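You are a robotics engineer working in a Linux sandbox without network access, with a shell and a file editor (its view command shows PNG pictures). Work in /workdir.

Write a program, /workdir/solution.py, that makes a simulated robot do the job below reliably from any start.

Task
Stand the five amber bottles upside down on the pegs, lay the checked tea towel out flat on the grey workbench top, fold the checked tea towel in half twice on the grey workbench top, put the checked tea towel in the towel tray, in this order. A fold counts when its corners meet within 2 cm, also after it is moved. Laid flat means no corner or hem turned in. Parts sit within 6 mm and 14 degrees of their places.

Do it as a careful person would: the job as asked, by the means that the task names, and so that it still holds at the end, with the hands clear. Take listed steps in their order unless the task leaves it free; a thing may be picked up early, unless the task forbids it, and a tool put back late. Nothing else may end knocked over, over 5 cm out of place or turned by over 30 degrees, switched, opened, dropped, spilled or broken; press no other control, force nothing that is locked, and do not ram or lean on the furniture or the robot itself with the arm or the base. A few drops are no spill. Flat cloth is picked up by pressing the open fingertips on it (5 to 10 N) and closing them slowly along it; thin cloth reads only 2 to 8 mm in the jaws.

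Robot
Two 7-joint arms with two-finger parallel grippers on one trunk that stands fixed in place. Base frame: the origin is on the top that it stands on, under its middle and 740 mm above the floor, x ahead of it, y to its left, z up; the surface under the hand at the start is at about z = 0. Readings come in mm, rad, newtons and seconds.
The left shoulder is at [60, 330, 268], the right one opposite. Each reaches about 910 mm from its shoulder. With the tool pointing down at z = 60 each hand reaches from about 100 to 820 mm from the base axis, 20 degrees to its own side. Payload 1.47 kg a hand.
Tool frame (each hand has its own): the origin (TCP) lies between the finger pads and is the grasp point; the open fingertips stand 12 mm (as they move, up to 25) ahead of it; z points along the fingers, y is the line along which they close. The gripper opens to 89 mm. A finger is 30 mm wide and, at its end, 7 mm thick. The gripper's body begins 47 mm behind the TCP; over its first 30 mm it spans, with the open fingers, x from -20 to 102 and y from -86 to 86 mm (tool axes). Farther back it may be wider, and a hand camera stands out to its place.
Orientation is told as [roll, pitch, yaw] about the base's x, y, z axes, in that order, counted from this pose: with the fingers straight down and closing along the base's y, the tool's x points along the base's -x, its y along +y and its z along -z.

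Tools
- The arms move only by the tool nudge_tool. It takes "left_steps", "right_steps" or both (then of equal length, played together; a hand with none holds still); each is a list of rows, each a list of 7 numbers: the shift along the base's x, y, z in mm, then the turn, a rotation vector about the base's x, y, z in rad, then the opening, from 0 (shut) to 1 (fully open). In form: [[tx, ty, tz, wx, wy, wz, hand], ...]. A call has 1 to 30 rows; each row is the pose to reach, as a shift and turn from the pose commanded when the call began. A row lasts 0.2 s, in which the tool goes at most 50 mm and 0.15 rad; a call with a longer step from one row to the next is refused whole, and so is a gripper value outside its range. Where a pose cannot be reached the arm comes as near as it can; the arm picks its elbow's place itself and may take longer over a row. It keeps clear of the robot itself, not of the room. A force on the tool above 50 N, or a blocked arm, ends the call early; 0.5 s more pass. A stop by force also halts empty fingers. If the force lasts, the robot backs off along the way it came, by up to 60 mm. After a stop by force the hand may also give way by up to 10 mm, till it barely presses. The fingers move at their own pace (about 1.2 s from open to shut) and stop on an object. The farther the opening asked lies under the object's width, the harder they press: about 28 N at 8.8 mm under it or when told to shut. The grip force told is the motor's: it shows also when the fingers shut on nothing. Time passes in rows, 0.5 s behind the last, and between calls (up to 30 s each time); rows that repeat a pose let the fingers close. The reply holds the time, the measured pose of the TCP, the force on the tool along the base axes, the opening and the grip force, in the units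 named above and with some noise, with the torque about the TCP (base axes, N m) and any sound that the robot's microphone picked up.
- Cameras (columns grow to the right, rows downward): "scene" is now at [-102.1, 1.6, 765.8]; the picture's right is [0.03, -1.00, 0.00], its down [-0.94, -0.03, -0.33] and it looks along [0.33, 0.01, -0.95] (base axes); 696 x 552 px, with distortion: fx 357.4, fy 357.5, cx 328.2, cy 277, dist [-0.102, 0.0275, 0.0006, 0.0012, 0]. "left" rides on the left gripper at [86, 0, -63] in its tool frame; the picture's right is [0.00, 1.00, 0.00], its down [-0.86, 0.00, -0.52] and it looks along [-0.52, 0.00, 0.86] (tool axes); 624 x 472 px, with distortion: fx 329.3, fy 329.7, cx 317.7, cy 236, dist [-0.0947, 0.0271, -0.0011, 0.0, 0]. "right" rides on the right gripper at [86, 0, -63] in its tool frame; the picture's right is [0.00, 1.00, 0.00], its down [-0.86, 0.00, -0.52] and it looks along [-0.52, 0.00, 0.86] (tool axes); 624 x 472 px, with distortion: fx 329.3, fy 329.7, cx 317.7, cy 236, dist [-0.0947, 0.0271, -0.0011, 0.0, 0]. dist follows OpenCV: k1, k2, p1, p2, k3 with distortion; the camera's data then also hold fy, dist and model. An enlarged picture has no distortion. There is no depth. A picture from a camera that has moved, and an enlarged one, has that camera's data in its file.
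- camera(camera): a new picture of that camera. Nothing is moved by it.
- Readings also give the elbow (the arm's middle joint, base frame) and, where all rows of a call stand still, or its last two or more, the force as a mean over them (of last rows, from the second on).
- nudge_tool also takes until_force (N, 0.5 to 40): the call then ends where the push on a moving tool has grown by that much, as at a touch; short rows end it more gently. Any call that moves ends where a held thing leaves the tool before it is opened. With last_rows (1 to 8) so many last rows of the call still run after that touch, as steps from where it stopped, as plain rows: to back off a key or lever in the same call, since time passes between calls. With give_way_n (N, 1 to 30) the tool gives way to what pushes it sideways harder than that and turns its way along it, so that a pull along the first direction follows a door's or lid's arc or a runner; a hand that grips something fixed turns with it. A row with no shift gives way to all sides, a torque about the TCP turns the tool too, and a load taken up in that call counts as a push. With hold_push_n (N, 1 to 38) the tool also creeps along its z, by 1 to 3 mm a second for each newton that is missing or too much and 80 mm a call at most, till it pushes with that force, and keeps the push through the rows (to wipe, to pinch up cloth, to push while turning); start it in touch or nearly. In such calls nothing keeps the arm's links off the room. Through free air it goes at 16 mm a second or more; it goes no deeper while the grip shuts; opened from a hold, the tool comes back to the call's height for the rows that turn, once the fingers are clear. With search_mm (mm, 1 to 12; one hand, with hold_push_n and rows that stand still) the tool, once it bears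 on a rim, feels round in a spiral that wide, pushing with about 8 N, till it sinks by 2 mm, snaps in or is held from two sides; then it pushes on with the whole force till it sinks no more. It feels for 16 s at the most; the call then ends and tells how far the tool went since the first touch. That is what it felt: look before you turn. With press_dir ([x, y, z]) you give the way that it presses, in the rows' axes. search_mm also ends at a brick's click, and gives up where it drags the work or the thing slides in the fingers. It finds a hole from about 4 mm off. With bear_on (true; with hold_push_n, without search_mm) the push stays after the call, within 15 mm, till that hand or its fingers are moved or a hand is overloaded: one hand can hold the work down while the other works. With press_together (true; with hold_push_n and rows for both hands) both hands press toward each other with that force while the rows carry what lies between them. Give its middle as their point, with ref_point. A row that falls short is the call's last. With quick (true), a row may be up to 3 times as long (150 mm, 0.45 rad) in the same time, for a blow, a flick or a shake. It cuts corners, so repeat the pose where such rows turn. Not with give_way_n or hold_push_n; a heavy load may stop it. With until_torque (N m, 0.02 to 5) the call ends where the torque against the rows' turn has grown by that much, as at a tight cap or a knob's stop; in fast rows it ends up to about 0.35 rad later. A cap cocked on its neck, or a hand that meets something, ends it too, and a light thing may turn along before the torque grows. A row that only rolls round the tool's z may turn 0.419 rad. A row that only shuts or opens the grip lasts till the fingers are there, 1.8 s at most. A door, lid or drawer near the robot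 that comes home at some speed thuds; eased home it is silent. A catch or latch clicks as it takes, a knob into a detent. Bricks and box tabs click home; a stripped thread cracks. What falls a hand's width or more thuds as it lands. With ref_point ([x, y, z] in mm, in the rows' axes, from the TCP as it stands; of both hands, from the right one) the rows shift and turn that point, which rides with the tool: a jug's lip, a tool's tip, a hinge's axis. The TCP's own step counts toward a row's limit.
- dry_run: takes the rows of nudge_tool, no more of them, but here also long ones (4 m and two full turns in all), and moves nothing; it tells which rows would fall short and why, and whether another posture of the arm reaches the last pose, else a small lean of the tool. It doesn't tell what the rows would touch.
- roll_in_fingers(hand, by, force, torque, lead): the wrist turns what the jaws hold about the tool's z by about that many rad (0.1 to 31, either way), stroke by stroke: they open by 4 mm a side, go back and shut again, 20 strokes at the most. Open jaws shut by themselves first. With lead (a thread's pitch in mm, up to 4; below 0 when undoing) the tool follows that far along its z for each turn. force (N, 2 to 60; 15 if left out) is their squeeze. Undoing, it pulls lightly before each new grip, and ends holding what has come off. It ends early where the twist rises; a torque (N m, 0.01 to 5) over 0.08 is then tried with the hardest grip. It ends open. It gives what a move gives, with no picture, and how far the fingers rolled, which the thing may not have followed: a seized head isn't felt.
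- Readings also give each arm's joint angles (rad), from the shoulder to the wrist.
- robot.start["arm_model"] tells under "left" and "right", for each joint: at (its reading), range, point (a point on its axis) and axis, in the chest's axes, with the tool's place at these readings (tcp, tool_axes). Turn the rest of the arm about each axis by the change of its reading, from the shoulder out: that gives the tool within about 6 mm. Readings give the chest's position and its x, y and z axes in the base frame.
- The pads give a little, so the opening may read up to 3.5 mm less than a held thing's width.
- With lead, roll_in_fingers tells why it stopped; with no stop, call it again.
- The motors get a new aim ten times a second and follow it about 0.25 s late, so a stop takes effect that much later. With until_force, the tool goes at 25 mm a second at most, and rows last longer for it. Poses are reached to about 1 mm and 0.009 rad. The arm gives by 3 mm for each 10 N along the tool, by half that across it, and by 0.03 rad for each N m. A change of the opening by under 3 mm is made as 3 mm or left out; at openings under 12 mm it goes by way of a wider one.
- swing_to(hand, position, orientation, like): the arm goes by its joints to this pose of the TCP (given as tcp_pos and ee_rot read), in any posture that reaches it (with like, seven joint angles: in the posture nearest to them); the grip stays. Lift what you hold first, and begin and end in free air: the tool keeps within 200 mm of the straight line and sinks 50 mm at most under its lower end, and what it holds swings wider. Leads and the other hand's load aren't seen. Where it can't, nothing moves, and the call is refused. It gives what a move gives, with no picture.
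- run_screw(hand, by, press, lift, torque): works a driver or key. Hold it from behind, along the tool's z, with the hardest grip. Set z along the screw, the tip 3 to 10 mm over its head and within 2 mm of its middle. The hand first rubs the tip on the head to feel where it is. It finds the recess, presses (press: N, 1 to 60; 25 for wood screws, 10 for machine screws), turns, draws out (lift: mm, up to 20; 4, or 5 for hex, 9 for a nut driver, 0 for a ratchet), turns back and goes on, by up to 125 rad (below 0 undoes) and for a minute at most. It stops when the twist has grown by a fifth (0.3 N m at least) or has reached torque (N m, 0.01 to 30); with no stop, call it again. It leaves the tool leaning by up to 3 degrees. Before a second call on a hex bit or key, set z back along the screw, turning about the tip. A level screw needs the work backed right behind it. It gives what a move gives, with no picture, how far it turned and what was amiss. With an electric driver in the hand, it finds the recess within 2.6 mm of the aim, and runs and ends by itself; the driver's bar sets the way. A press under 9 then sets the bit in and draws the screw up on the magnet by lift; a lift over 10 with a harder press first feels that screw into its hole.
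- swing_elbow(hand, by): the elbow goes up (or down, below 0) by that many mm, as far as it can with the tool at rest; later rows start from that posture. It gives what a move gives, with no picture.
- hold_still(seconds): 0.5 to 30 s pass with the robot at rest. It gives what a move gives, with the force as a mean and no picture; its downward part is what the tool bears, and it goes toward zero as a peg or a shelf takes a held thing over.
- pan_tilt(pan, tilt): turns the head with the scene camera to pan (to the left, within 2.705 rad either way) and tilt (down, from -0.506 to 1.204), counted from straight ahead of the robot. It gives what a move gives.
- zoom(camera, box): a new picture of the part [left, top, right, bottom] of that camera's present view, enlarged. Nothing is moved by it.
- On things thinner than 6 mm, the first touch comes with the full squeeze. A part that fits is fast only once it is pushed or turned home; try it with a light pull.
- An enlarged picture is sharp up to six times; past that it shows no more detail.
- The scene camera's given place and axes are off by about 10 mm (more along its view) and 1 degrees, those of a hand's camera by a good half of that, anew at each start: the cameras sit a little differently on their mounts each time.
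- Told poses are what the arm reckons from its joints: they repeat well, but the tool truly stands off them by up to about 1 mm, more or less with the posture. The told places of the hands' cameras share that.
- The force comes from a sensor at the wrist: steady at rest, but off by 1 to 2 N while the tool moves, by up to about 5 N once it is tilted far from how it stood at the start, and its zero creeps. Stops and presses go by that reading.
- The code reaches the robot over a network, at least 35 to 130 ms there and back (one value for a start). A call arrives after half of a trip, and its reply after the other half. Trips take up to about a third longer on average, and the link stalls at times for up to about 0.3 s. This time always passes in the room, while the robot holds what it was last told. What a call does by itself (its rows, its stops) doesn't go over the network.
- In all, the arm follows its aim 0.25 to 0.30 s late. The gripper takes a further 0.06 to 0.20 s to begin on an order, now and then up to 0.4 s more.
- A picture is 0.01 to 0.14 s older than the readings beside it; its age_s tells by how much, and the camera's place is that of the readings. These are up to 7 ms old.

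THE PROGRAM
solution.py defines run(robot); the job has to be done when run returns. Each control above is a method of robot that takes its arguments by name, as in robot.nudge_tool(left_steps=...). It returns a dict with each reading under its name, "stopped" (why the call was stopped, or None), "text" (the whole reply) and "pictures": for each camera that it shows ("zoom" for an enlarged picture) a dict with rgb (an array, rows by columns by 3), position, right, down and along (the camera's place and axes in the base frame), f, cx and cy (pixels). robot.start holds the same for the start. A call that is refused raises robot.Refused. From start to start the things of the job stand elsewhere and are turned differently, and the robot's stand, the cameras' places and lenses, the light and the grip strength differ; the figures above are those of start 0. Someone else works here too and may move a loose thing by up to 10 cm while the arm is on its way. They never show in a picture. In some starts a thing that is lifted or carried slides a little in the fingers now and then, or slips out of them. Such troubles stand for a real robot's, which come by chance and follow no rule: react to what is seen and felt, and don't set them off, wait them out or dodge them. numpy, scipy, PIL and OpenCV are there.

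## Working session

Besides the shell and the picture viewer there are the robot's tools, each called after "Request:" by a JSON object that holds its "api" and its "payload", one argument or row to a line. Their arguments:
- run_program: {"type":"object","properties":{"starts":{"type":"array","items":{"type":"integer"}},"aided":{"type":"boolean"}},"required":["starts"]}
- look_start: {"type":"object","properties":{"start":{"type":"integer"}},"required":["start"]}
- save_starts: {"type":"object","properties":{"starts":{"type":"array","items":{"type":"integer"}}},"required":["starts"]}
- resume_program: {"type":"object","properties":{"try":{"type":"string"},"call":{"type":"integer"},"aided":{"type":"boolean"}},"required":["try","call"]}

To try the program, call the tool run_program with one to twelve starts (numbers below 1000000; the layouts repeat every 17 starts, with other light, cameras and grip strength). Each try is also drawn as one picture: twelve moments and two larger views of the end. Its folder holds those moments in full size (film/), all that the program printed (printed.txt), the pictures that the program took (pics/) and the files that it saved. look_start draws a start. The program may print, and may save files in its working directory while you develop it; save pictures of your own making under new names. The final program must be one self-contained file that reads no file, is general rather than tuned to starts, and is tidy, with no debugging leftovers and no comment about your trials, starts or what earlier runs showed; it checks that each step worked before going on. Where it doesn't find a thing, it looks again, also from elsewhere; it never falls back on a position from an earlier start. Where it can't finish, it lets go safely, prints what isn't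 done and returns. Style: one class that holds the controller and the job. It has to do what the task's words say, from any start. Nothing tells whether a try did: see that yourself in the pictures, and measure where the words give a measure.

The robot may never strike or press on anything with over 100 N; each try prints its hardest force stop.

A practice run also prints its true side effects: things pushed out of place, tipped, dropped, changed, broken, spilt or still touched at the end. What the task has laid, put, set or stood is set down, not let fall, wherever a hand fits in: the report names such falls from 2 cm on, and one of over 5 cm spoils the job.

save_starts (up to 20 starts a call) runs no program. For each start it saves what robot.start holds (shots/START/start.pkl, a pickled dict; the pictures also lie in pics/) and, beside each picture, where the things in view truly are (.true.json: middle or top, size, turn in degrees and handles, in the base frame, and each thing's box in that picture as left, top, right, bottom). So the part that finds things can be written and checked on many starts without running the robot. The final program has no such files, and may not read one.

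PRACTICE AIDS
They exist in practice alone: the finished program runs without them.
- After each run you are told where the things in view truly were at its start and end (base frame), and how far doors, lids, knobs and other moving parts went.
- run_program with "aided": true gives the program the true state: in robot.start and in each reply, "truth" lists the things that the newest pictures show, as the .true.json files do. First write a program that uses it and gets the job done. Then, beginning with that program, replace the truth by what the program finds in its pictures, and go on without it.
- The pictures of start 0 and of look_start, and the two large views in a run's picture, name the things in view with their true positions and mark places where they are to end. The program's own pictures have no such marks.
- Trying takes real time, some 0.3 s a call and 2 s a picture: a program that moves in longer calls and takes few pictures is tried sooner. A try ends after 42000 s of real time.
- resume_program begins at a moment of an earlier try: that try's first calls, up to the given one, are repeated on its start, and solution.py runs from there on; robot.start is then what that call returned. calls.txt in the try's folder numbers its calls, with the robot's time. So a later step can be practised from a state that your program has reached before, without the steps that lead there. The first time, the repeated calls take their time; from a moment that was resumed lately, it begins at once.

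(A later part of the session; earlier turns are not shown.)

```bash
cd /workdir && cat src/d_bottles.py
```

```text
    # ------------------------------------------------------------ finding the rack and the bottles

    def free_pegs(self):
        return [peg for peg in range(5) if peg not in self.filled]

    def standing(self):
        return [bottle_on_peg(self.rack, peg) for peg in self.filled]

    def hidden(self, eye, points):
        """Which of the points lie behind a standing bottle."""
        sight = eye + np.linspace(0.3, 1, 40)[:, None, None] * (points - eye)
        gaps = [segment_distance(sight, foot + 10 * axis, foot + 60 * axis).min(0) for foot, axis in self.standing()]
        return np.min(gaps + [np.full(len(points), np.inf)], 0) < BOTTLE_RADIUS + 3

    def peg_errors(self, view, rack, pegs, outline=True):
        """How far (mm) the pegs' outlines or middle lines lie off the green in a view, as a function of the rack's
        pose and the camera's error; only the points count that the given pose puts in sight."""
        distance = signed_distance(peg_mask(view["rgb"]))
        depths = 0.0 if outline else np.repeat([0.5, 2, 3, 3, 3, 3], len(pegs))

        def points(rack):
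            tips, frame = rack_frame(rack)
            if outline:
                return np.vstack([peg_outline(view["place"], tips[peg], frame[:, 2]) for peg in pegs])
            return np.vstack([tips[pegs] - s * frame[:, 2] for s in (1, 4, 20, 36, 52, PEG_LENGTH)])
        seen = in_picture(view, project(view, points(rack)), 6) & ~self.hidden(view["place"], points(rack))
        scale = (points(rack) - view["place"]) @ view["axes"][:, 2] / view["focus"][0]
        return lambda rack, error=np.zeros(6): (sample(distance, project(corrected(view, error), points(rack))) * scale + depths)[seen]

    def fit_rack(self, views, start):
        rack = start
        for outline, widths in ((False, (8, 3)), (True, (1.5, 0.6))):
            errors = [self.peg_errors(view, rack, self.free_pegs(), outline) for view in views]
            rack = robust_fit(lambda r: np.concatenate([e(r) for e in errors] + [(r - start) / [30, 30, 10, 0.05, 0.1, 0.1]]),
                              rack, RACK_STEPS, widths)
        return rack

    def shift_rack(self, view, peg):
        """The rack's pose as a close view of this peg and the free ones beside it shows it, or None."""
        rack, pegs = self.rack, [other for other in self.free_pegs() if abs(other - peg) <= 1]
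        doubt = np.array([4.0, 4.0, 0.8])
        for outline, widths in ((False, (3,)), (True, (1.0, 0.4))):
            errors = self.peg_errors(view, rack, pegs, outline)
            rack = np.r_[robust_fit(lambda tip: np.r_[errors(np.r_[tip, rack[3:]]), (tip - self.rack[:3]) @ view["axes"] / doubt],
                                    rack[:3], [0.5] * 3, widths), rack[3:]]
        self.log("close", rack - self.rack, self.peg_match(view, rack, [peg]))  # DEV
        return rack if self.peg_match(view, rack, [peg]) > 0.55 and norm(rack - self.rack) < 7 else None

    def peg_match(self, view, rack, pegs):
        """The share of these pegs' outline that the view confirms."""
        errors = self.peg_errors(view, rack, pegs)(rack)
        return np.sum(np.abs(errors) < 1.6) / max(6, len(errors))

    def search_rack(self, views, centre):
        """The rack pose near a place that best explains the free pegs and the bottles on the others."""
        yaws = np.arange(0, PI, 0.06) if self.rack is None else self.rack[3] + np.arange(-0.7, 0.71, 0.05)
        height = 90.0 if self.rack is None else self.rack[2]
        grid = np.stack(np.meshgrid(*[c + np.arange(-96, 97, 6.0) for c in centre[:2]], yaws), -1).reshape(-1, 3)
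        cost = np.zeros(len(grid))
        for view in views:
            distances = [signed_distance(mask(view["rgb"])) for mask in (peg_mask, dark_mask)]
            for peg in range(5):
                xy = grid[:, :2] + (peg - 2) * PEG_PITCH * toward(grid[:, 2]).T
                for below in (8, 45):
                    pixels = project(view, np.c_[xy, np.full(len(grid), height - below)])
                    distance = np.clip(sample(distances[peg in self.filled], pixels), 0, 25)
                    cost += np.where(in_picture(view, pixels), distance, 12)
        x, y, yaw = grid[cost.argmin()]
        return np.array([x, y, height, yaw, 0.0, 0.0])

    def seen_pegs(self, view):
        """Rough places of the peg-like green spots in a view."""
        places = []
        for pixels in blobs(peg_mask(view["rgb"]), 8):
            place = on_plane(view, pixels.mean(0), 65)
            if 25 < len(pixels) * (norm(place - view["place"]) / view["focus"][0]) ** 2 < 700 and 120 < place[0] < 650:
                places.append(place)
        return np.array(places).reshape(-1, 3)

    def survey_rack(self, hand, centre, calibrate=False):
        """Looks at the rack from three sides and finds its pose; returns the views, or None where it isn't there."""
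        azimuth = heading(centre[:2] - BASE[hand])
        place = np.r_[centre[:2] + 15 * toward(azimuth), 255]
        self.swing(hand, self.over(hand, place, azimuth + PI - 1.2))
        views = [self.look_from(hand, place, azimuth + PI + twist) for twist in (-1.2, 0, 1.2)]
        if calibrate:
            views = self.calibrate(hand, views)
        pegs = self.free_pegs()
        if not pegs:
            return views
        for search in (False, True)[self.rack is None:]:
            rack = self.fit_rack(views, self.search_rack(views, centre) if search else self.rack)
            match = sorted(self.peg_match(view, rack, pegs) for view in views)
            self.log("rack", search, rack, match)  # DEV
            if match[1] > 0.55:
                break
        else:
            return None
        if calibrate:
            fingers, errors = self.finger_errors(views), [self.peg_errors(view, rack, pegs) for view in views]
            both = robust_fit(lambda x: np.concatenate([fingers(x[:6])] + [1.3 * e(x[6:], x[:6]) for e in errors]),
                              np.r_[np.zeros(6), rack], CAMERA_STEPS + RACK_STEPS, (0.8,))
            self.camera_error[hand] += both[:6]
            views, rack = [corrected(view, both[:6]) for view in views], both[6:]
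            self.log("cal", self.camera_error[hand], rack)  # DEV
        self.rack = rack
        return views

    def find_rack(self, hand):
        """Looks where the rack was, then where the head sees pegs, then over the arm's half of the bench."""
        first = self.rack is None
        views = None if first else self.survey_rack(hand, (self.rack[:3] + rack_frame(self.rack)[0][self.free_pegs() or [2]].mean(0)) / 2)
        for y in (None, 0, 130, -130):
            if not views:
                spots = self.seen_pegs(self.look("scene") if y is None else self.look_from(hand, [400, BASE[hand][1] + y, 330], PI))
                views = len(spots) and self.survey_rack(hand, np.median(spots, 0), first)
        if not views:
            raise RuntimeError("the pegs were not found")
        self.filled = [peg for peg in self.filled if sum(self.bare(view, peg) for view in views) < 2]
        self.log("filled", self.filled)  # DEV

    def fit_bottle(self, view, pixels):
        """The foot and axis of a lying bottle that fills these pixels, or None."""
        points = on_plane(view, pixels, 27)
        spread = points - points.mean(0)
        axis = np.linalg.svd(spread, full_matrices=False)[2][0]
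        axis *= np.sign(np.sum((spread @ axis) ** 3))
        if not (75 < np.ptp(spread @ axis) < 135 and np.ptp(spread @ np.cross(UP, axis)) < 62):
            return None
        mask = np.zeros(view["rgb"].shape[:2], bool)
        mask[tuple(pixels.astype(int).T[::-1])] = True
        distance = signed_distance(mask)
        level = BOTTLE_RADIUS + BOARD_HEIGHT * (wood_mask(view["rgb"], usual_grey(view["rgb"]))[(distance > 3) & (distance < 14)].mean() > 0.15)

        def errors(x):
            outline = bottle_outline(view["place"], np.r_[x[:2], level], np.r_[toward(x[2]), 0])
            return np.r_[sample(distance, project(view, outline)) - x[3], x[3]]
        x = robust_fit(errors, np.r_[(points.mean(0) - 39 * axis)[:2], heading(axis), 0], [1, 1, 0.01, 0.3])
        self.log("bottle", x, level, np.percentile(np.abs(errors(x)), 70))  # DEV
        if np.percentile(np.abs(errors(x)), 70) > 2.0 or abs(x[3]) > 3:
            return None
        return np.r_[x[:2], level], np.r_[toward(x[2]), 0]

    def seen_bottles(self, view):
        mask = morph(bottle_mask(view["rgb"]), cv2.MORPH_OPEN, 2)
        fits = [self.fit_bottle(view, pixels) for pixels in blobs(mask, 700) if in_picture(view, pixels, 2).all()
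                and all(norm(np.cross(foot + 35 * axis - view["place"], rays(view, pixels.mean(0)))) > 28 for foot, axis in self.standing())]
        return [fit for fit in fits if fit]

    def note_bottles(self, seen):
        self.bottles = [old for old in self.bottles
                        if all(norm(old[0] + 46 * old[1] - foot - 46 * axis) > 30 for foot, axis in seen)] + seen

    def find_bottles(self, hand):
        """Looks over the places where the head sees amber, then round the rack, till all lying bottles are known."""
        scene = self.look("scene")
        amber = np.argwhere(morph(bottle_mask(scene["rgb"]), cv2.MORPH_OPEN, 3))[:, ::-1]
        spots = on_plane(scene, amber, 27) if len(amber) else np.zeros((0, 3))
        near = norm(spots - self.rack[:3]) < 340
        for foot, _ in self.standing():
            near &= norm(np.cross(foot - 30 * UP - scene["place"], unit(spots - scene["place"]))) > 50
        centre = np.median(spots[near], 0)[:2] if near.sum() > 40 else self.rack[:2] + [160, 0]
        self.bottles = []
        for shift in ((0, 0), (60, -90), (60, 90), (-90, 120), (-90, -120), (130, 0)):
            self.note_bottles(self.seen_bottles(self.look_from(hand, [*(centre + shift), 250], PI)))
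            if len(self.bottles) >= len(self.free_pegs()):
                return
        if not self.bottles:
            raise RuntimeError("no lying bottle was found")

    # ------------------------------------------------------------ standing the bottles on the pegs

    def plan_bottle(self, hand, bottle, peg, others):
        """The room, grasp tilt and way of approach that leave most room for this bottle and peg."""
        tips, frame = rack_frame(self.rack)
        stood = [(foot, axis) for foot, axis in others if axis[2] < -0.5]
        choices = []
        for tilt in np.radians([14, 18, 22, 26, 31, 36]):
            place, axes = grasp_pose(*bottle, tilt)
            room = min(clearance(place, axes, ASTRIDE, self.rack, stood) + 5, 16,
                       *[self.reach_margin(hand, place + up * UP, axes) + 12 for up in (0, 75)])
            held = (axes.T @ (bottle[0] - place), axes.T @ bottle[1])
            inward = heading(BASE[hand] - tips[peg, :2])
            for swerve in np.radians(np.arange(-90, 91, 12)):
                pose = peg_pose(held, tips[peg], frame[:, 2], inward + swerve)
                least = min(room, clearance(*pose, ASTRIDE, self.rack, others))
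                choices.append((least - 3 * abs(swerve) - 6 * abs(tilt - 0.5), least, tilt, inward + swerve, pose))
        for _, least, tilt, approach, pose in sorted(choices, key=lambda choice: -choice[0])[:40]:
            if self.reach_margin(hand, *pose) > -10:
                return least, tilt, approach
        return -99.0, 0.4, PI

    def plan_order(self, hand):
        """Pairs of bottle and peg, each taken from the end of its row that leaves most room."""
        row = sorted(self.bottles, key=lambda bottle: bottle[0][1])
        orders = []
        for bottles in (row, row[::-1]):
            for pegs in (self.free_pegs(), self.free_pegs()[::-1]):
                stood, rooms = self.standing(), []
                for i, (bottle, peg) in enumerate(zip(bottles, pegs)):
                    rooms.append(self.plan_bottle(hand, bottle, peg, bottles[i + 1:] + stood)[0])
                    stood.append(bottle_on_peg(self.rack, peg))
                orders.append((min(rooms) + 0.3 * np.mean(rooms), list(zip(bottles, pegs))))
                self.log("order", pegs, np.round(rooms))  # DEV
        return max(orders, key=lambda order: order[0])[1]

    def straddle(self, hand, bottle, others, place, axes):
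        """Lowers the fingers astride a lying bottle; their thin ends first ease it away from a close neighbour."""
        across = np.cross(UP, bottle[1])
        beside = [(foot - bottle[0]) @ across for foot, _ in others if norm(foot - bottle[0]) < 75]
        shift = np.clip(sum(-np.sign(b) * max(0.0, 54 - abs(b)) for b in beside), -6, 6)
        above, goal = place + np.clip(shift, -1.8, 1.8) * across, place + shift * across
        self.go(**{hand: [(above + 45 * UP, axes, ASTRIDE)]})
        self.raise_elbow(hand)
        for _ in range(2):
            if self.attempt(5, options=dict(until_force=7), **{hand: [(p, axes, None) for p in (above + 8 * UP, goal + 8 * UP, goal)]}):
                return True
            self.go(**{hand: [self.raised(hand, 1)]})
            if self.place(hand)[2] < goal[2] + 5 + BOTTLE_RADIUS + BOARD_HEIGHT - bottle[0][2]:
                return True
            above, goal = place, place + 0.5 * shift * across
            self.go(rest=2, **{hand: [(above + 14 * UP, axes, ASTRIDE - 3.5)]})
        return False

    def pick_bottle(self, hand, bottle, peg):
        """Returns how the bottle lies in the hand and the way to its peg, or None where it wasn't picked up."""
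        def nearest(bottles):
            return min(bottles, key=lambda other: norm(other[0] - bottle[0]))

        def others():
            return [other for other in self.bottles if other is not bottle] + self.standing()

        bottle = nearest(self.bottles)
        place, axes = grasp_pose(*bottle, self.plan_bottle(hand, bottle, peg, others())[1])
        self.swing(hand, self.over(hand, [*place[:2], 240], heading(bottle[1]) + PI))
        seen = self.attempt(rest=1, **{hand: [(place + 75 * UP, axes, 50)]}) and self.seen_bottles(self.look(hand))
        if not seen or norm(nearest(seen)[0] - bottle[0]) > 25:
            return None
        self.note_bottles(seen)
        bottle = nearest(seen)
        room, tilt, approach = self.plan_bottle(hand, bottle, peg, others())
        self.log("plan", peg, room, np.degrees([tilt, approach]))  # DEV
        if room < -4:
            return None
        if not self.straddle(hand, bottle, others(), *grasp_pose(*bottle, tilt)):
            return None
        self.grip(hand, 0)
        if not 30 < self.gap(hand) < 40:
            self.grip(hand, ASTRIDE)
            return None
        place, axes = self.pose(hand)
        foot = axes.T @ (bottle[0] - place) * [1, 0, 1]
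        self.raise_elbow(hand)
        self.bottles = [other for other in self.bottles if other is not bottle]
        return (foot, unit(axes.T @ bottle[1] * [1, 0, 1])), approach

    def fit_held(self, view, held):
        """How the bottle lies in the hand; it may have slid or turned since it was grasped."""
        distance = signed_distance(bottle_mask(view["rgb"]))

        def lie(x):
            """Moved along and across its axis in the jaws, turned about their middle, and a little askew."""
            axis = turn([0, x[2], 0]) @ held[1]
            foot = held[0] + 18 * (held[1] - axis) + x[0] * held[1] + x[1] * np.cross([0, 1, 0], held[1])
            return foot * [1, 0, 1] + [0, x[3], 0], unit(axis * [1, 0, 1] + [0, x[4] * axis[0], 0])

        def errors(x):
            foot, axis = lie(x)
            points = bottle_outline(view["place"], view["tcp"] + view["mount"] @ foot, view["mount"] @ axis, True)
            return sample(distance, project(view, points)) - 0.35

        def refined(guess):
            return robust_fit(lambda x: np.r_[errors(x), x / [4, 2.5, 0.03, 0.6, 0.015]], guess, [1, 1, 0.01, 1, 0.01], (3, 1))

        def cost(x):
            return np.minimum(np.abs(errors(x)), 12).mean() + 0.05 * norm(np.array(x[:3]) * [1, 1, 60])

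        guesses = [(a, b, c, 0.3, 0) for a in range(-9, 19, 3) for b in range(-8, 9, 4) for c in np.arange(-0.4, 0.41, 0.05)]
        x = min(refined(np.zeros(5)), refined(min(guesses, key=cost)), key=cost)
        self.log("held", x, np.mean(np.abs(errors(x)) < 2.5))  # DEV
        if np.mean(np.abs(errors(x)) < 2.5) < 0.6:
            return held
        x[1] -= np.clip(0.6 * x[1], -1.5, 1.5)  # the bottle's distance from the camera is the least certain
        return lie(x)

    def over_peg(self, held, peg, approach, height, beyond=0.0):
        """The pose that holds the bottle's mouth so high over the peg's tip, and so far beyond it."""
        tips, frame = rack_frame(self.rack)
        place, axes = peg_pose(held, tips[peg], frame[:, 2], approach)
        return place + (PEG_LENGTH + height) * frame[:, 2] + beyond * np.r_[toward(approach), 0], axes, None

    def thread_bottle(self, hand, grasped, peg, approach):
        """Lowers the held bottle over the peg, feeling for it where the rim touches; tells whether it is seated."""
        def lower(height, step, force):
            return self.attempt(step, options=dict(until_force=force), **{hand: [self.over_peg(held, peg, approach, height, beyond)]})

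        if not self.attempt(rest=1, **{hand: [self.over_peg(grasped, peg, approach, 75)]}):
            return False
        held = self.fit_held(self.look(hand), grasped)
        for beyond in (0, 3.5, -3.5, 7, -7):
            if not self.attempt(5, 1, dict(until_force=6), **{hand: [self.over_peg(held, peg, approach, 10)]}):
                return False
            view = self.look(hand)
            rack = self.shift_rack(view, peg)
            if rack is None or self.gap(hand) < 28:
                return False
            self.rack, held = rack, self.fit_held(view, grasped)
            lower(5, 10, 6)
            if lower(-16, 2.5, 4):
                if lower(7 - PEG_LENGTH, 5, 9):
                    lower(0.5 - PEG_LENGTH, 1.5, 4)
                if norm(self.place(hand) - self.over_peg(held, peg, approach, -PEG_LENGTH)[0]) < 17:
                    return True
            if not self.attempt(15, **{hand: [self.over_peg(held, peg, approach, 10, beyond)]}):
                break
        return False

    def bare(self, view, peg):
        """Whether the view shows this peg without a bottle on it."""
        tips, frame = rack_frame(self.rack)
        pixels = project(view, tips[peg] - np.outer(np.arange(3, 45, 5), frame[:, 2]))
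        return np.mean(sample(signed_distance(peg_mask(view["rgb"])), pixels) < 4) > 0.5

    def rise(self, hand, width=None):
        """Straight up, and then upright, to a height over the standing bottles."""
        first = self.raised(hand, np.clip(240 - self.place(hand)[2], 0, 75))
        return self.attempt(25, **{hand: [first, self.over(hand, [*first[0][:2], 250], yaw_and_lean(self.pose(hand)[1])[0], width)]})

    def lay_back(self, hand, grasp):
        """Lays the held bottle down again where it was picked up."""
        place, axes = grasp
        self.attempt(30, **{hand: [self.over(hand, [*place[:2], 250], yaw_and_lean(axes)[0]), (place + 45 * UP, axes, None)]})
        self.attempt(4, options=dict(until_force=5), **{hand: [(place, axes, None)]})
        self.grip(hand, ASTRIDE)
        self.rise(hand)

    def stand_bottle(self, hand, bottle, peg):
        """One bottle from where it lies onto its peg; tells whether that worked."""
        picked = self.pick_bottle(hand, bottle, peg)
        grasp = self.pose(hand)
        risen = self.rise(hand)
        if not picked or self.gap(hand) < 28:
            return False
        seated = risen and self.thread_bottle(hand, picked[0], peg, picked[1])
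        if seated:
            self.grip(hand, ASTRIDE)
            self.filled.append(peg)
        up = rack_frame(self.rack)[1][:, 2]
        self.attempt(20, **{hand: [(self.place(hand) + np.clip(240 - self.place(hand)[2], 0, 120) * up, None, None)]})
        if not seated and self.gap(hand) > 28:
            self.lay_back(hand, grasp)
        self.grip(hand, OPEN)
        self.find_rack(hand)
        return peg in self.filled

    def stand_bottles(self):
        spots = self.seen_pegs(self.view("scene", self.robot.start["pictures"]["scene"]))
        hand = "left" if len(spots) and np.median(spots[:, 1]) > 0 else "right"
        self.swing(OTHER[hand], self.over(OTHER[hand], [440, BASE[OTHER[hand]][1], 320], PI))
        self.swing(hand, self.over(hand, [480, BASE[hand][1] + 60 * SIDE[hand], 300], PI))
        self.find_rack(hand)
        for _ in range(8):
            try:
                self.find_bottles(hand)
                for bottle, peg in self.plan_order(hand):
                    if not self.stand_bottle(hand, bottle, peg):
                        break
            except self.troubles as trouble:
                print("trying again, as", trouble)
                self.log("TROUBLE", str(trouble)[:150])  # DEV
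                self.rise(hand)
            if not self.free_pegs():
                return
            self.grip(hand, OPEN)
        raise RuntimeError("%d bottles are not on their pegs" % len(self.free_pegs()))
```

```bash
cd /workdir && cat src/b_cloth.py src/e_bench.py
```

```text
# ---------------------------------------------------------------- the bench seen from above

def plan_view(view, z=0.0):
    """The picture laid on the level z, one pixel to the mm: columns along x and rows along y from PLAN_ORIGIN."""
    x, y = np.meshgrid(*[start + np.arange(size) for start, size in zip(PLAN_ORIGIN, PLAN_SIZE)])
    pixels = project(view, np.dstack([x, y, np.full(x.shape, z)]))
    return cv2.remap(view["rgb"], pixels.astype(np.float32), None, cv2.INTER_LINEAR)


def bench_edge(plan, grey):
    """The x at which the grey top ends and the warmer floor begins."""
    red, yellow, _ = tints(plan, grey, 1.5)
    warmth = np.clip(red + yellow, -0.1, 0.25)[plan[:, 400:570].min((1, 2)) > 20, 400:570]
    return 399.6 + np.median(ndimage.gaussian_filter(warmth, (6, 2), order=(0, 1)), 0).argmax()


def towel_view(plan, grey, edge):
    """The towel's outline, the distance to it and the redness of its pattern, or None where it isn't in view."""
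    red, yellow, light = tints(plan, grey, 1.2)
    stripes = morph((red > 0.14) & (red - yellow > 0.15) & (light > -1.2) & ((red < 0.3) | (light > -0.75)), cv2.MORPH_OPEN, 1)
    groups = blobs(morph(stripes, cv2.MORPH_CLOSE, 8), 600)
    if not groups:
        return None
    core = np.zeros(red.shape, bool)
    core[tuple(groups[0].astype(int).T[::-1])] = True
    away, on_top = signed_distance(core), np.arange(PLAN_SIZE[0]) < edge - 2
    bare = (away > 40) & (away < 150) & on_top & (np.abs(red) < 0.04) & (np.abs(light) < 0.5)
    if bare.sum() > 2000:
        red, yellow, light = tints(plan, plan[bare].mean(0), 1.5)
    cloth = (red > np.maximum(0.025, 0.45 * cv2.dilate(red, disc(3)))) & (yellow < 0.5 * red + np.where(on_top, 0.045, 0.008))
    cloth = morph(morph(cloth & (away < 46) & (light > -1.3), cv2.MORPH_OPEN, 1), cv2.MORPH_CLOSE, 4)
    cloth = morph(ndimage.binary_fill_holes(cloth), cv2.MORPH_OPEN, 3)
    cloth = ndimage.binary_propagation(core & cloth, mask=cloth)
    contours = cv2.findContours(cloth.astype(np.uint8), cv2.RETR_EXTERNAL, cv2.CHAIN_APPROX_NONE)[0]
    if not contours:
        return None
    outline = ndimage.gaussian_filter1d(max(contours, key=cv2.contourArea)[:, 0] + PLAN_ORIGIN, 1.0, axis=0, mode="wrap")
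    run = np.cumsum(norm(outline - np.roll(outline, 1, 0)))
    outline = np.transpose([np.interp(np.arange(run[0], run[-1]), run, column) for column in outline.T])
    return dict(outline=outline, distance=signed_distance(cloth), red=red)


def crossing(first, second):
    """Where two lines (point, direction) meet."""
    return first[0] + first[1] * np.linalg.lstsq(np.c_[first[1], -second[1]], second[0] - first[0], rcond=None)[0][0]


def fit_line(points):
    line = cv2.fitLine(points.astype(np.float32), cv2.DIST_WELSCH, 3.0, 0.01, 0.01).ravel().astype(float)
    return line[2:], line[:2] * np.sign(line[:2] @ (points[-1] - points[0]) + 1e-9)


def outline_corners(towel):
    """The outline's corners as (doubt, tip, inward direction); a true corner of the cloth has little doubt.

    It is square and sharp, the stripes run along its edges, and they don't cross at its very tip."""
    outline, red = towel["outline"], towel["red"]
    before, after = [unit(np.roll(outline, shift, 0) - outline) for shift in (18, -18)]
    sharp = np.sum(before * after, 1)
    slope = np.dot(np.dstack(np.gradient(np.clip(red, 0, 0.25))), [1j, 1]) * (towel["distance"] < -4)
    corners = []
    for i in np.flatnonzero((sharp == ndimage.maximum_filter1d(sharp, 31, mode="wrap")) & (sharp > -0.62)):
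        arms = [fit_line(np.take(outline, i + way * np.arange(4, 22), 0, mode="wrap")) for way in (1, -1)]
        inward = unit(arms[0][1] + arms[1][1])
        if sample(towel["distance"], (outline[[i]] + 8 * inward - PLAN_ORIGIN))[0] > 0:
            continue
        blunt = min(norm(crossing(*arms) - outline[i]), 9)
        tip = outline[i] - min(blunt, 3) * inward
        column, row = np.maximum(tip + 24 * inward - PLAN_ORIGIN - 24, 0).astype(int)
        patch = slope[row:row + 48, column:column + 48]
        askew = abs(wrap(np.angle(np.sum(np.abs(patch) ** 2 * np.exp(4j * np.angle(patch)))) - 4 * heading(inward) - PI)) / 4
        crossed = sample(red, tip + np.outer([5, 8, 11], inward) - PLAN_ORIGIN).max() > 0.4
        corners.append((abs(arms[0][1] @ arms[1][1]) / 0.35 + max(0, blunt - 2.5) / 2 + askew / 0.25 + 2 * crossed, tip, heading(inward)))
    return sorted(corners, key=lambda corner: corner[0])


def flap_tips(towel, holder):
    """The corners (doubt, tip, inward direction) that lie free at the end of a short side from a held one."""
    tips = []
    for doubt, tip, inward in outline_corners(towel):
        bearing, length = wrap(heading(holder - tip) - inward), norm(holder - tip)
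        beside = tip + np.outer(np.arange(25, 80, 5), toward(inward - np.sign(bearing) * (PI / 4 + 0.25)))
        crowded = np.mean(sample(towel["distance"], beside - PLAN_ORIGIN) < 0)
        if tip[0] < holder[0] - 70 and 160 < length < 305:
            tips.append((doubt + 3 * crowded + max(0, 225 - length) / 30 + max(0, abs(abs(bearing) - PI / 4) - 0.25) / 0.15, tip, inward))
    return tips


def fit_sheet(towel):
    """The corners (near right, far right, far left, near left) where the straight sides of a spread or folded towel
    meet, and how far each lies outside the cloth."""
    outline = towel["outline"]
    angle = wrap(4 * np.radians(cv2.minAreaRect(outline.astype(np.float32))[2])) / 4
    tips = np.array([outline[(outline @ toward(angle + (2 * i - 3) * PI / 4)).argmax()] for i in range(4)])
    hull = cv2.convexHull(outline.astype(np.float32))
    outline = outline[[cv2.pointPolygonTest(hull, tuple(point), True) < 6 for point in outline.tolist()]]
    sides = []
    for start, end in zip(tips, np.roll(tips, -1, 0)):
        along = (outline - start) @ unit(end - start)
        near = (segment_distance(outline, start, end) < 30) & (along > 12) & (along < norm(end - start) - 12)
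        sides.append(fit_line(outline[near]) if near.sum() > 10 else (start, unit(end - start)))
    corners = np.array([crossing(sides[i - 1], sides[i]) for i in range(4)])
    return corners, sample(towel["distance"], corners - PLAN_ORIGIN)


def side_lengths(corners):
    """Of the right, far, left and near side."""
    return norm(np.roll(corners, -1, 0) - corners)


def rim(towel, y, way):
    """The x of the towel's far (way 1) or near (way -1) edge at about this y."""
    outline = towel["outline"]
    rows = [outline[np.abs(outline[:, 1] - row) < 2, 0] for row in y + np.arange(-12, 13, 4)]
    ends = [way * (way * row).max() for row in rows if len(row)]
    return np.median(ends) if ends else way * (way * outline[:, 0]).max()


def tray_rim(tray):
    """Points round the tray (x, y, angle of its long side), and the outward direction at each."""
    axes = np.array([toward(tray[2]), toward(tray[2] + PI / 2)])
    outward = np.repeat([[1, 0], [0, 1], [-1, 0], [0, -1]], 12, 0)
    points = (outward + outward[:, ::-1] * np.tile(np.linspace(-0.88, 0.88, 12), 4)[:, None]) * TRAY_SIZE / 2
    return tray[:2] + points @ axes, outward @ axes


def fit_tray(view, grey, start=None):
    """The place and angle of the blue-green tray, or None."""
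    red, yellow, light = tints(view["rgb"], grey)
    teal = (red < np.minimum(-0.15, 0.5 * cv2.erode(red, disc(2)))) & (yellow > -0.25) & (yellow < 0.2) & (light > -1.6)
    spots = blobs(morph(teal, cv2.MORPH_OPEN, 2), 1500)
    if not spots:
        return None
    distance = signed_distance(morph(teal, cv2.MORPH_CLOSE, 2))

    def errors(tray):
        points, outward = tray_rim(tray)
        facing = np.sum(outward * (view["place"][:2] - points), 1) > 0
        points = np.c_[points, np.where(facing, 2, TRAY_HEIGHT - 1)]
        return sample(distance, project(view, points)) * ((points - view["place"]) @ view["axes"][:, 2]) / view["focus"][0]
    middle = on_plane(view, spots[0], 10)[:, :2].mean(0) if start is None else start[:2]
    guesses = [np.r_[middle + (x, y), angle] for x in range(-96, 97, 12) for y in range(-96, 97, 12) for angle in np.arange(-0.7, 0.71, 0.1)]
    tray = robust_fit(errors, min(guesses, key=lambda guess: np.minimum(np.abs(errors(guess)), 12).sum()), [1, 1, 0.01], (4, 1.5))
    found = (np.abs(errors(tray)) < 3).reshape(4, 12).sum(1)
    return tray if min(found[::2].max(), found[1::2].max()) >= 5 and found.sum() >= 17 else None

    # ------------------------------------------------------------ the bench and the tray

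    def park(self, hands=HANDS):
        """Takes the hands out of the head's view of the lane."""
        for hand in sorted(hands, key=lambda hand: -SIDE[hand] * (self.place(hand)[1] - self.lane)):
            pose = self.over(hand, [470, self.lane + SIDE[hand] * 290, 320], PI - SIDE[hand] * 1.2)
            if self.place(hand)[2] < 195:
                self.attempt(**{hand: [self.raised(hand, 205 - self.place(hand)[2])]})
            if norm(self.place(hand) - pose[0]) > 10:
                self.swing(hand, pose)

    def find_tray(self):
        """Updates the tray's place and angle; tells whether it was seen."""
        rough = fit_tray(self.look("scene"), self.grey) if self.tray is None else self.tray
        if rough is None:
            return False
        view = self.zoom([[*(rough[:2] + 260 * np.array([x, y])), 0] for x in (-1, 1) for y in (-1, 1)])
        tray = fit_tray(view, self.grey, rough)
        self.log("tray", None if tray is None else tray * [1, 1, 57.3])  # DEV
        if tray is not None:
            self.tray = tray
        return tray is not None

    def move_tray(self, goal):
        """Slides the tray by its far wall to this place and angle."""
        def at_wall(tray, z, width=None):
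            return np.r_[tray[:2] + (TRAY_SIZE[0] / 2 - 2) * toward(tray[2]), z], tool_axes(tray[2] + SIDE[hand] * PI / 2), width

        hand = "left"
        for _ in range(3):
            self.swing(hand, self.over(hand, at_wall(self.tray, 220)[0], SIDE[hand] * PI / 2))
            self.go(rest=1, **{hand: [at_wall(self.tray, 62, 32)]})
            if self.attempt(6, options=dict(until_force=6), **{hand: [at_wall(self.tray, 36)]}):
                self.grip(hand, 0)
                if self.holds(hand):
                    self.attempt(6, 1, dict(until_force=15), **{hand: [at_wall(goal, 36)]})
                self.grip(hand, 26)
            self.park()
            if self.find_tray() and norm((self.tray - goal) * [1, 1, 150]) < 12:
                return

    def survey_bench(self):
        """Finds the far edge, the tray and a free lane for the towel; the tray makes way where the lane is too narrow."""
        for shift in (0, 120, -240):
            self.lane += shift
            self.park()
            self.head = self.look("scene")
            self.grey = usual_grey(plan_view(self.head)[300:1100, 280:500])
            if self.find_tray():
                break
        else:
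            raise RuntimeError("the tray was not found")
        view = self.zoom([[x, self.tray[1] + y, 0] for x in (60, 600) for y in (-650, -100)])
        self.edge = bench_edge(plan_view(view), self.grey)
        things = [pixels + PLAN_ORIGIN for pixels in blobs(morph(wood_mask(plan_view(view, BOARD_HEIGHT), self.grey), cv2.MORPH_OPEN, 2), 1500)]
        things = np.vstack(things + [rack_block(self.rack)[:, :2]])
        right = things[(things[:, 0] < self.edge - 4) & (things[:, 1] < self.tray[1]), 1].max(initial=BASE["right"][1] + BASE_RADIUS)
        most = BASE["left"][1] - BASE_RADIUS - TOWEL_WIDTH / 2 + 3
        least = right + TOWEL_WIDTH / 2 + 13
        while clearance(np.array([335, least - 145, 25]), tool_axes(-PI / 2), 46, self.rack, self.standing(), False) < 6:
            least += 3
        left = min(least, most) + TOWEL_WIDTH / 2 + 13
        if tray_rim(self.tray)[0][:, 1].min() < left:
            before = self.tray
            self.move_tray(np.array([self.tray[0], max(self.tray[1], left + 14 + TRAY_SIZE[1] / 2), 0.0]))
            self.tray_shift = self.tray - before
        self.bounds = right, tray_rim(self.tray)[0][:, 1].min()
        self.lane = min(most, max(least, (right + min(self.bounds[1], most + TOWEL_WIDTH / 2)) / 2))
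        self.log("bench", self.edge, self.bounds, self.lane)  # DEV

    # ------------------------------------------------------------ finding the towel

    def see_towel(self, middle=None, reach=235, z=1.0):
        """The towel as the head sees it round this y, by default in the lane; None where it isn't there."""
        middle = self.lane if middle is None else middle
        view = self.zoom([[x, middle + y, 0] for x in (40, 590) for y in (-reach, reach)])
        plan = plan_view(view, z)
        white = [rack_block(self.rack)] + [np.c_[base + BASE_RADIUS * toward(np.arange(0, 6.3, 0.3)).T, np.full(21, 8)] for base in BASE.values()]
        for points in white:
            shade = on_plane(view, project(view, points), z)[:, :2] - PLAN_ORIGIN
            cv2.fillConvexPoly(plan, cv2.convexHull(shade.astype(np.int32)), (0, 0, 0))
        towel = towel_view(plan, self.grey, self.edge)
        self.note(towel)  # DEV
        return towel

    def watch_towel(self, reach=235):
        towel = self.see_towel(reach=reach)
        if towel is None:
            raise RuntimeError("the towel is out of sight")
        return towel

    def find_towel(self, middle=None, z=1.0):
        """Looks for the towel with the hands out of the way: where it should be, then over the whole bench."""
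        self.park()
        middle = self.lane if middle is None else middle
        towel = self.see_towel(middle, z=z)
        if towel and np.abs(towel["outline"][:, 1] - middle).max() < 228:
            return towel
        for shift in (0, 250, -250):
            for hand in HANDS[:2 * bool(shift)]:
                self.swing(hand, self.over(hand, [430, SIDE[hand] * 330 + shift, 380], PI))
            towel = self.see_towel(50, 650, z)
            if towel:
                return self.see_towel(towel["outline"][:, 1].mean(), 300, z) or towel
        raise RuntimeError("the towel was not found")

    def room_to_pinch(self, place, yaw, width):
        """The least gap between a pinching hand and the rack, the bottles, the tray's walls and the bench's edge."""
        tips = place + np.array([side * (width / 2 + 4) * toward(yaw + PI / 2) + along * toward(yaw) for side in (1, -1) for along in (-12, 12)])
        walls = np.abs((np.abs((tips - self.tray[:2]) @ np.c_[toward(self.tray[2]), toward(self.tray[2] + PI / 2)]) - TRAY_SIZE / 2).max(1) + 2)
        return min(clearance(np.r_[place, finger_lead(width)], tool_axes(yaw), width, self.rack, self.standing(), False),
                   walls.min() - 6, self.edge - place[0] - 10)

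    def pinch_choices(self, hand, tip, inward, depth, width, swivels):
        """Ways (cost, place, yaw, opening) to pinch so deep inside a tip, closing along inward turned by a swivel."""
        place = tip + depth * toward(inward)
        choices = []
        for swivel in swivels:
            for yaw in (inward + swivel + PI / 2, inward + swivel - PI / 2):
                room = min(self.room_to_pinch(place, yaw, width), self.reach_margin(hand, np.r_[place, 25], tool_axes(yaw)) + 12,
                           self.reach_margin(hand, *self.over(hand, [*place, 160], yaw)[:2]) + 12)
                if room > 4:
                    choices.append((abs(swivel - swivels[0]) + 0.3 * abs(wrap(yaw - SIDE[hand] * 1.1)), place, yaw, width))
        return choices

    def loose_corner(self, hand, tried):
        """A pinch at the likeliest corner of the lying towel, else in its middle."""
        towel = self.find_towel()
        middle = np.array(np.unravel_index(towel["distance"].argmin(), towel["distance"].shape))[::-1] + PLAN_ORIGIN
        return [(doubt + cost + norm(tip - BASE[hand]) / 200, *grasp) for doubt, tip, inward in outline_corners(towel) + [(6, middle, 0.0)]
                for cost, *grasp in self.pinch_choices(hand, tip, inward, 38, 70, (0, 0.5, -0.5, 0.9, -0.9))]

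    def trailing_corner(self, hand, tried):
        """A pinch at the end of the towel that the other hand has dragged last."""
        towel, holder = self.see_towel(), self.place(OTHER[hand])[:2]
        lying = towel["outline"][towel["outline"][:, 0] < self.edge - 50] if towel else []
        if len(lying) < 30 or norm(lying - holder).max() < 185:
            return []
        tip = lying[norm(lying - holder).argmax()]
        inward = unit(towel["outline"][norm(towel["outline"] - tip) < 50].mean(0) - tip) + unit(holder - tip)
        return self.pinch_choices(hand, tip, heading(inward), *((38, 70) if tried else (26, 54)), (0, 0.4, -0.4))

    def flap_corner(self, hand, tried):
        """A pinch at the corner that shares a short side with the one in the other hand."""
        towel = self.see_towel(reach=260)
        return [(doubt + cost, *grasp) for doubt, tip, inward in (flap_tips(towel, self.fingertips(OTHER[hand])[:2]) if towel else []) if doubt < 4.5
                for cost, *grasp in self.pinch_choices(hand, tip, inward, *((42, 54) if tried else (37, 46)), (PI / 2, PI / 4, 3 * PI / 4))]
```

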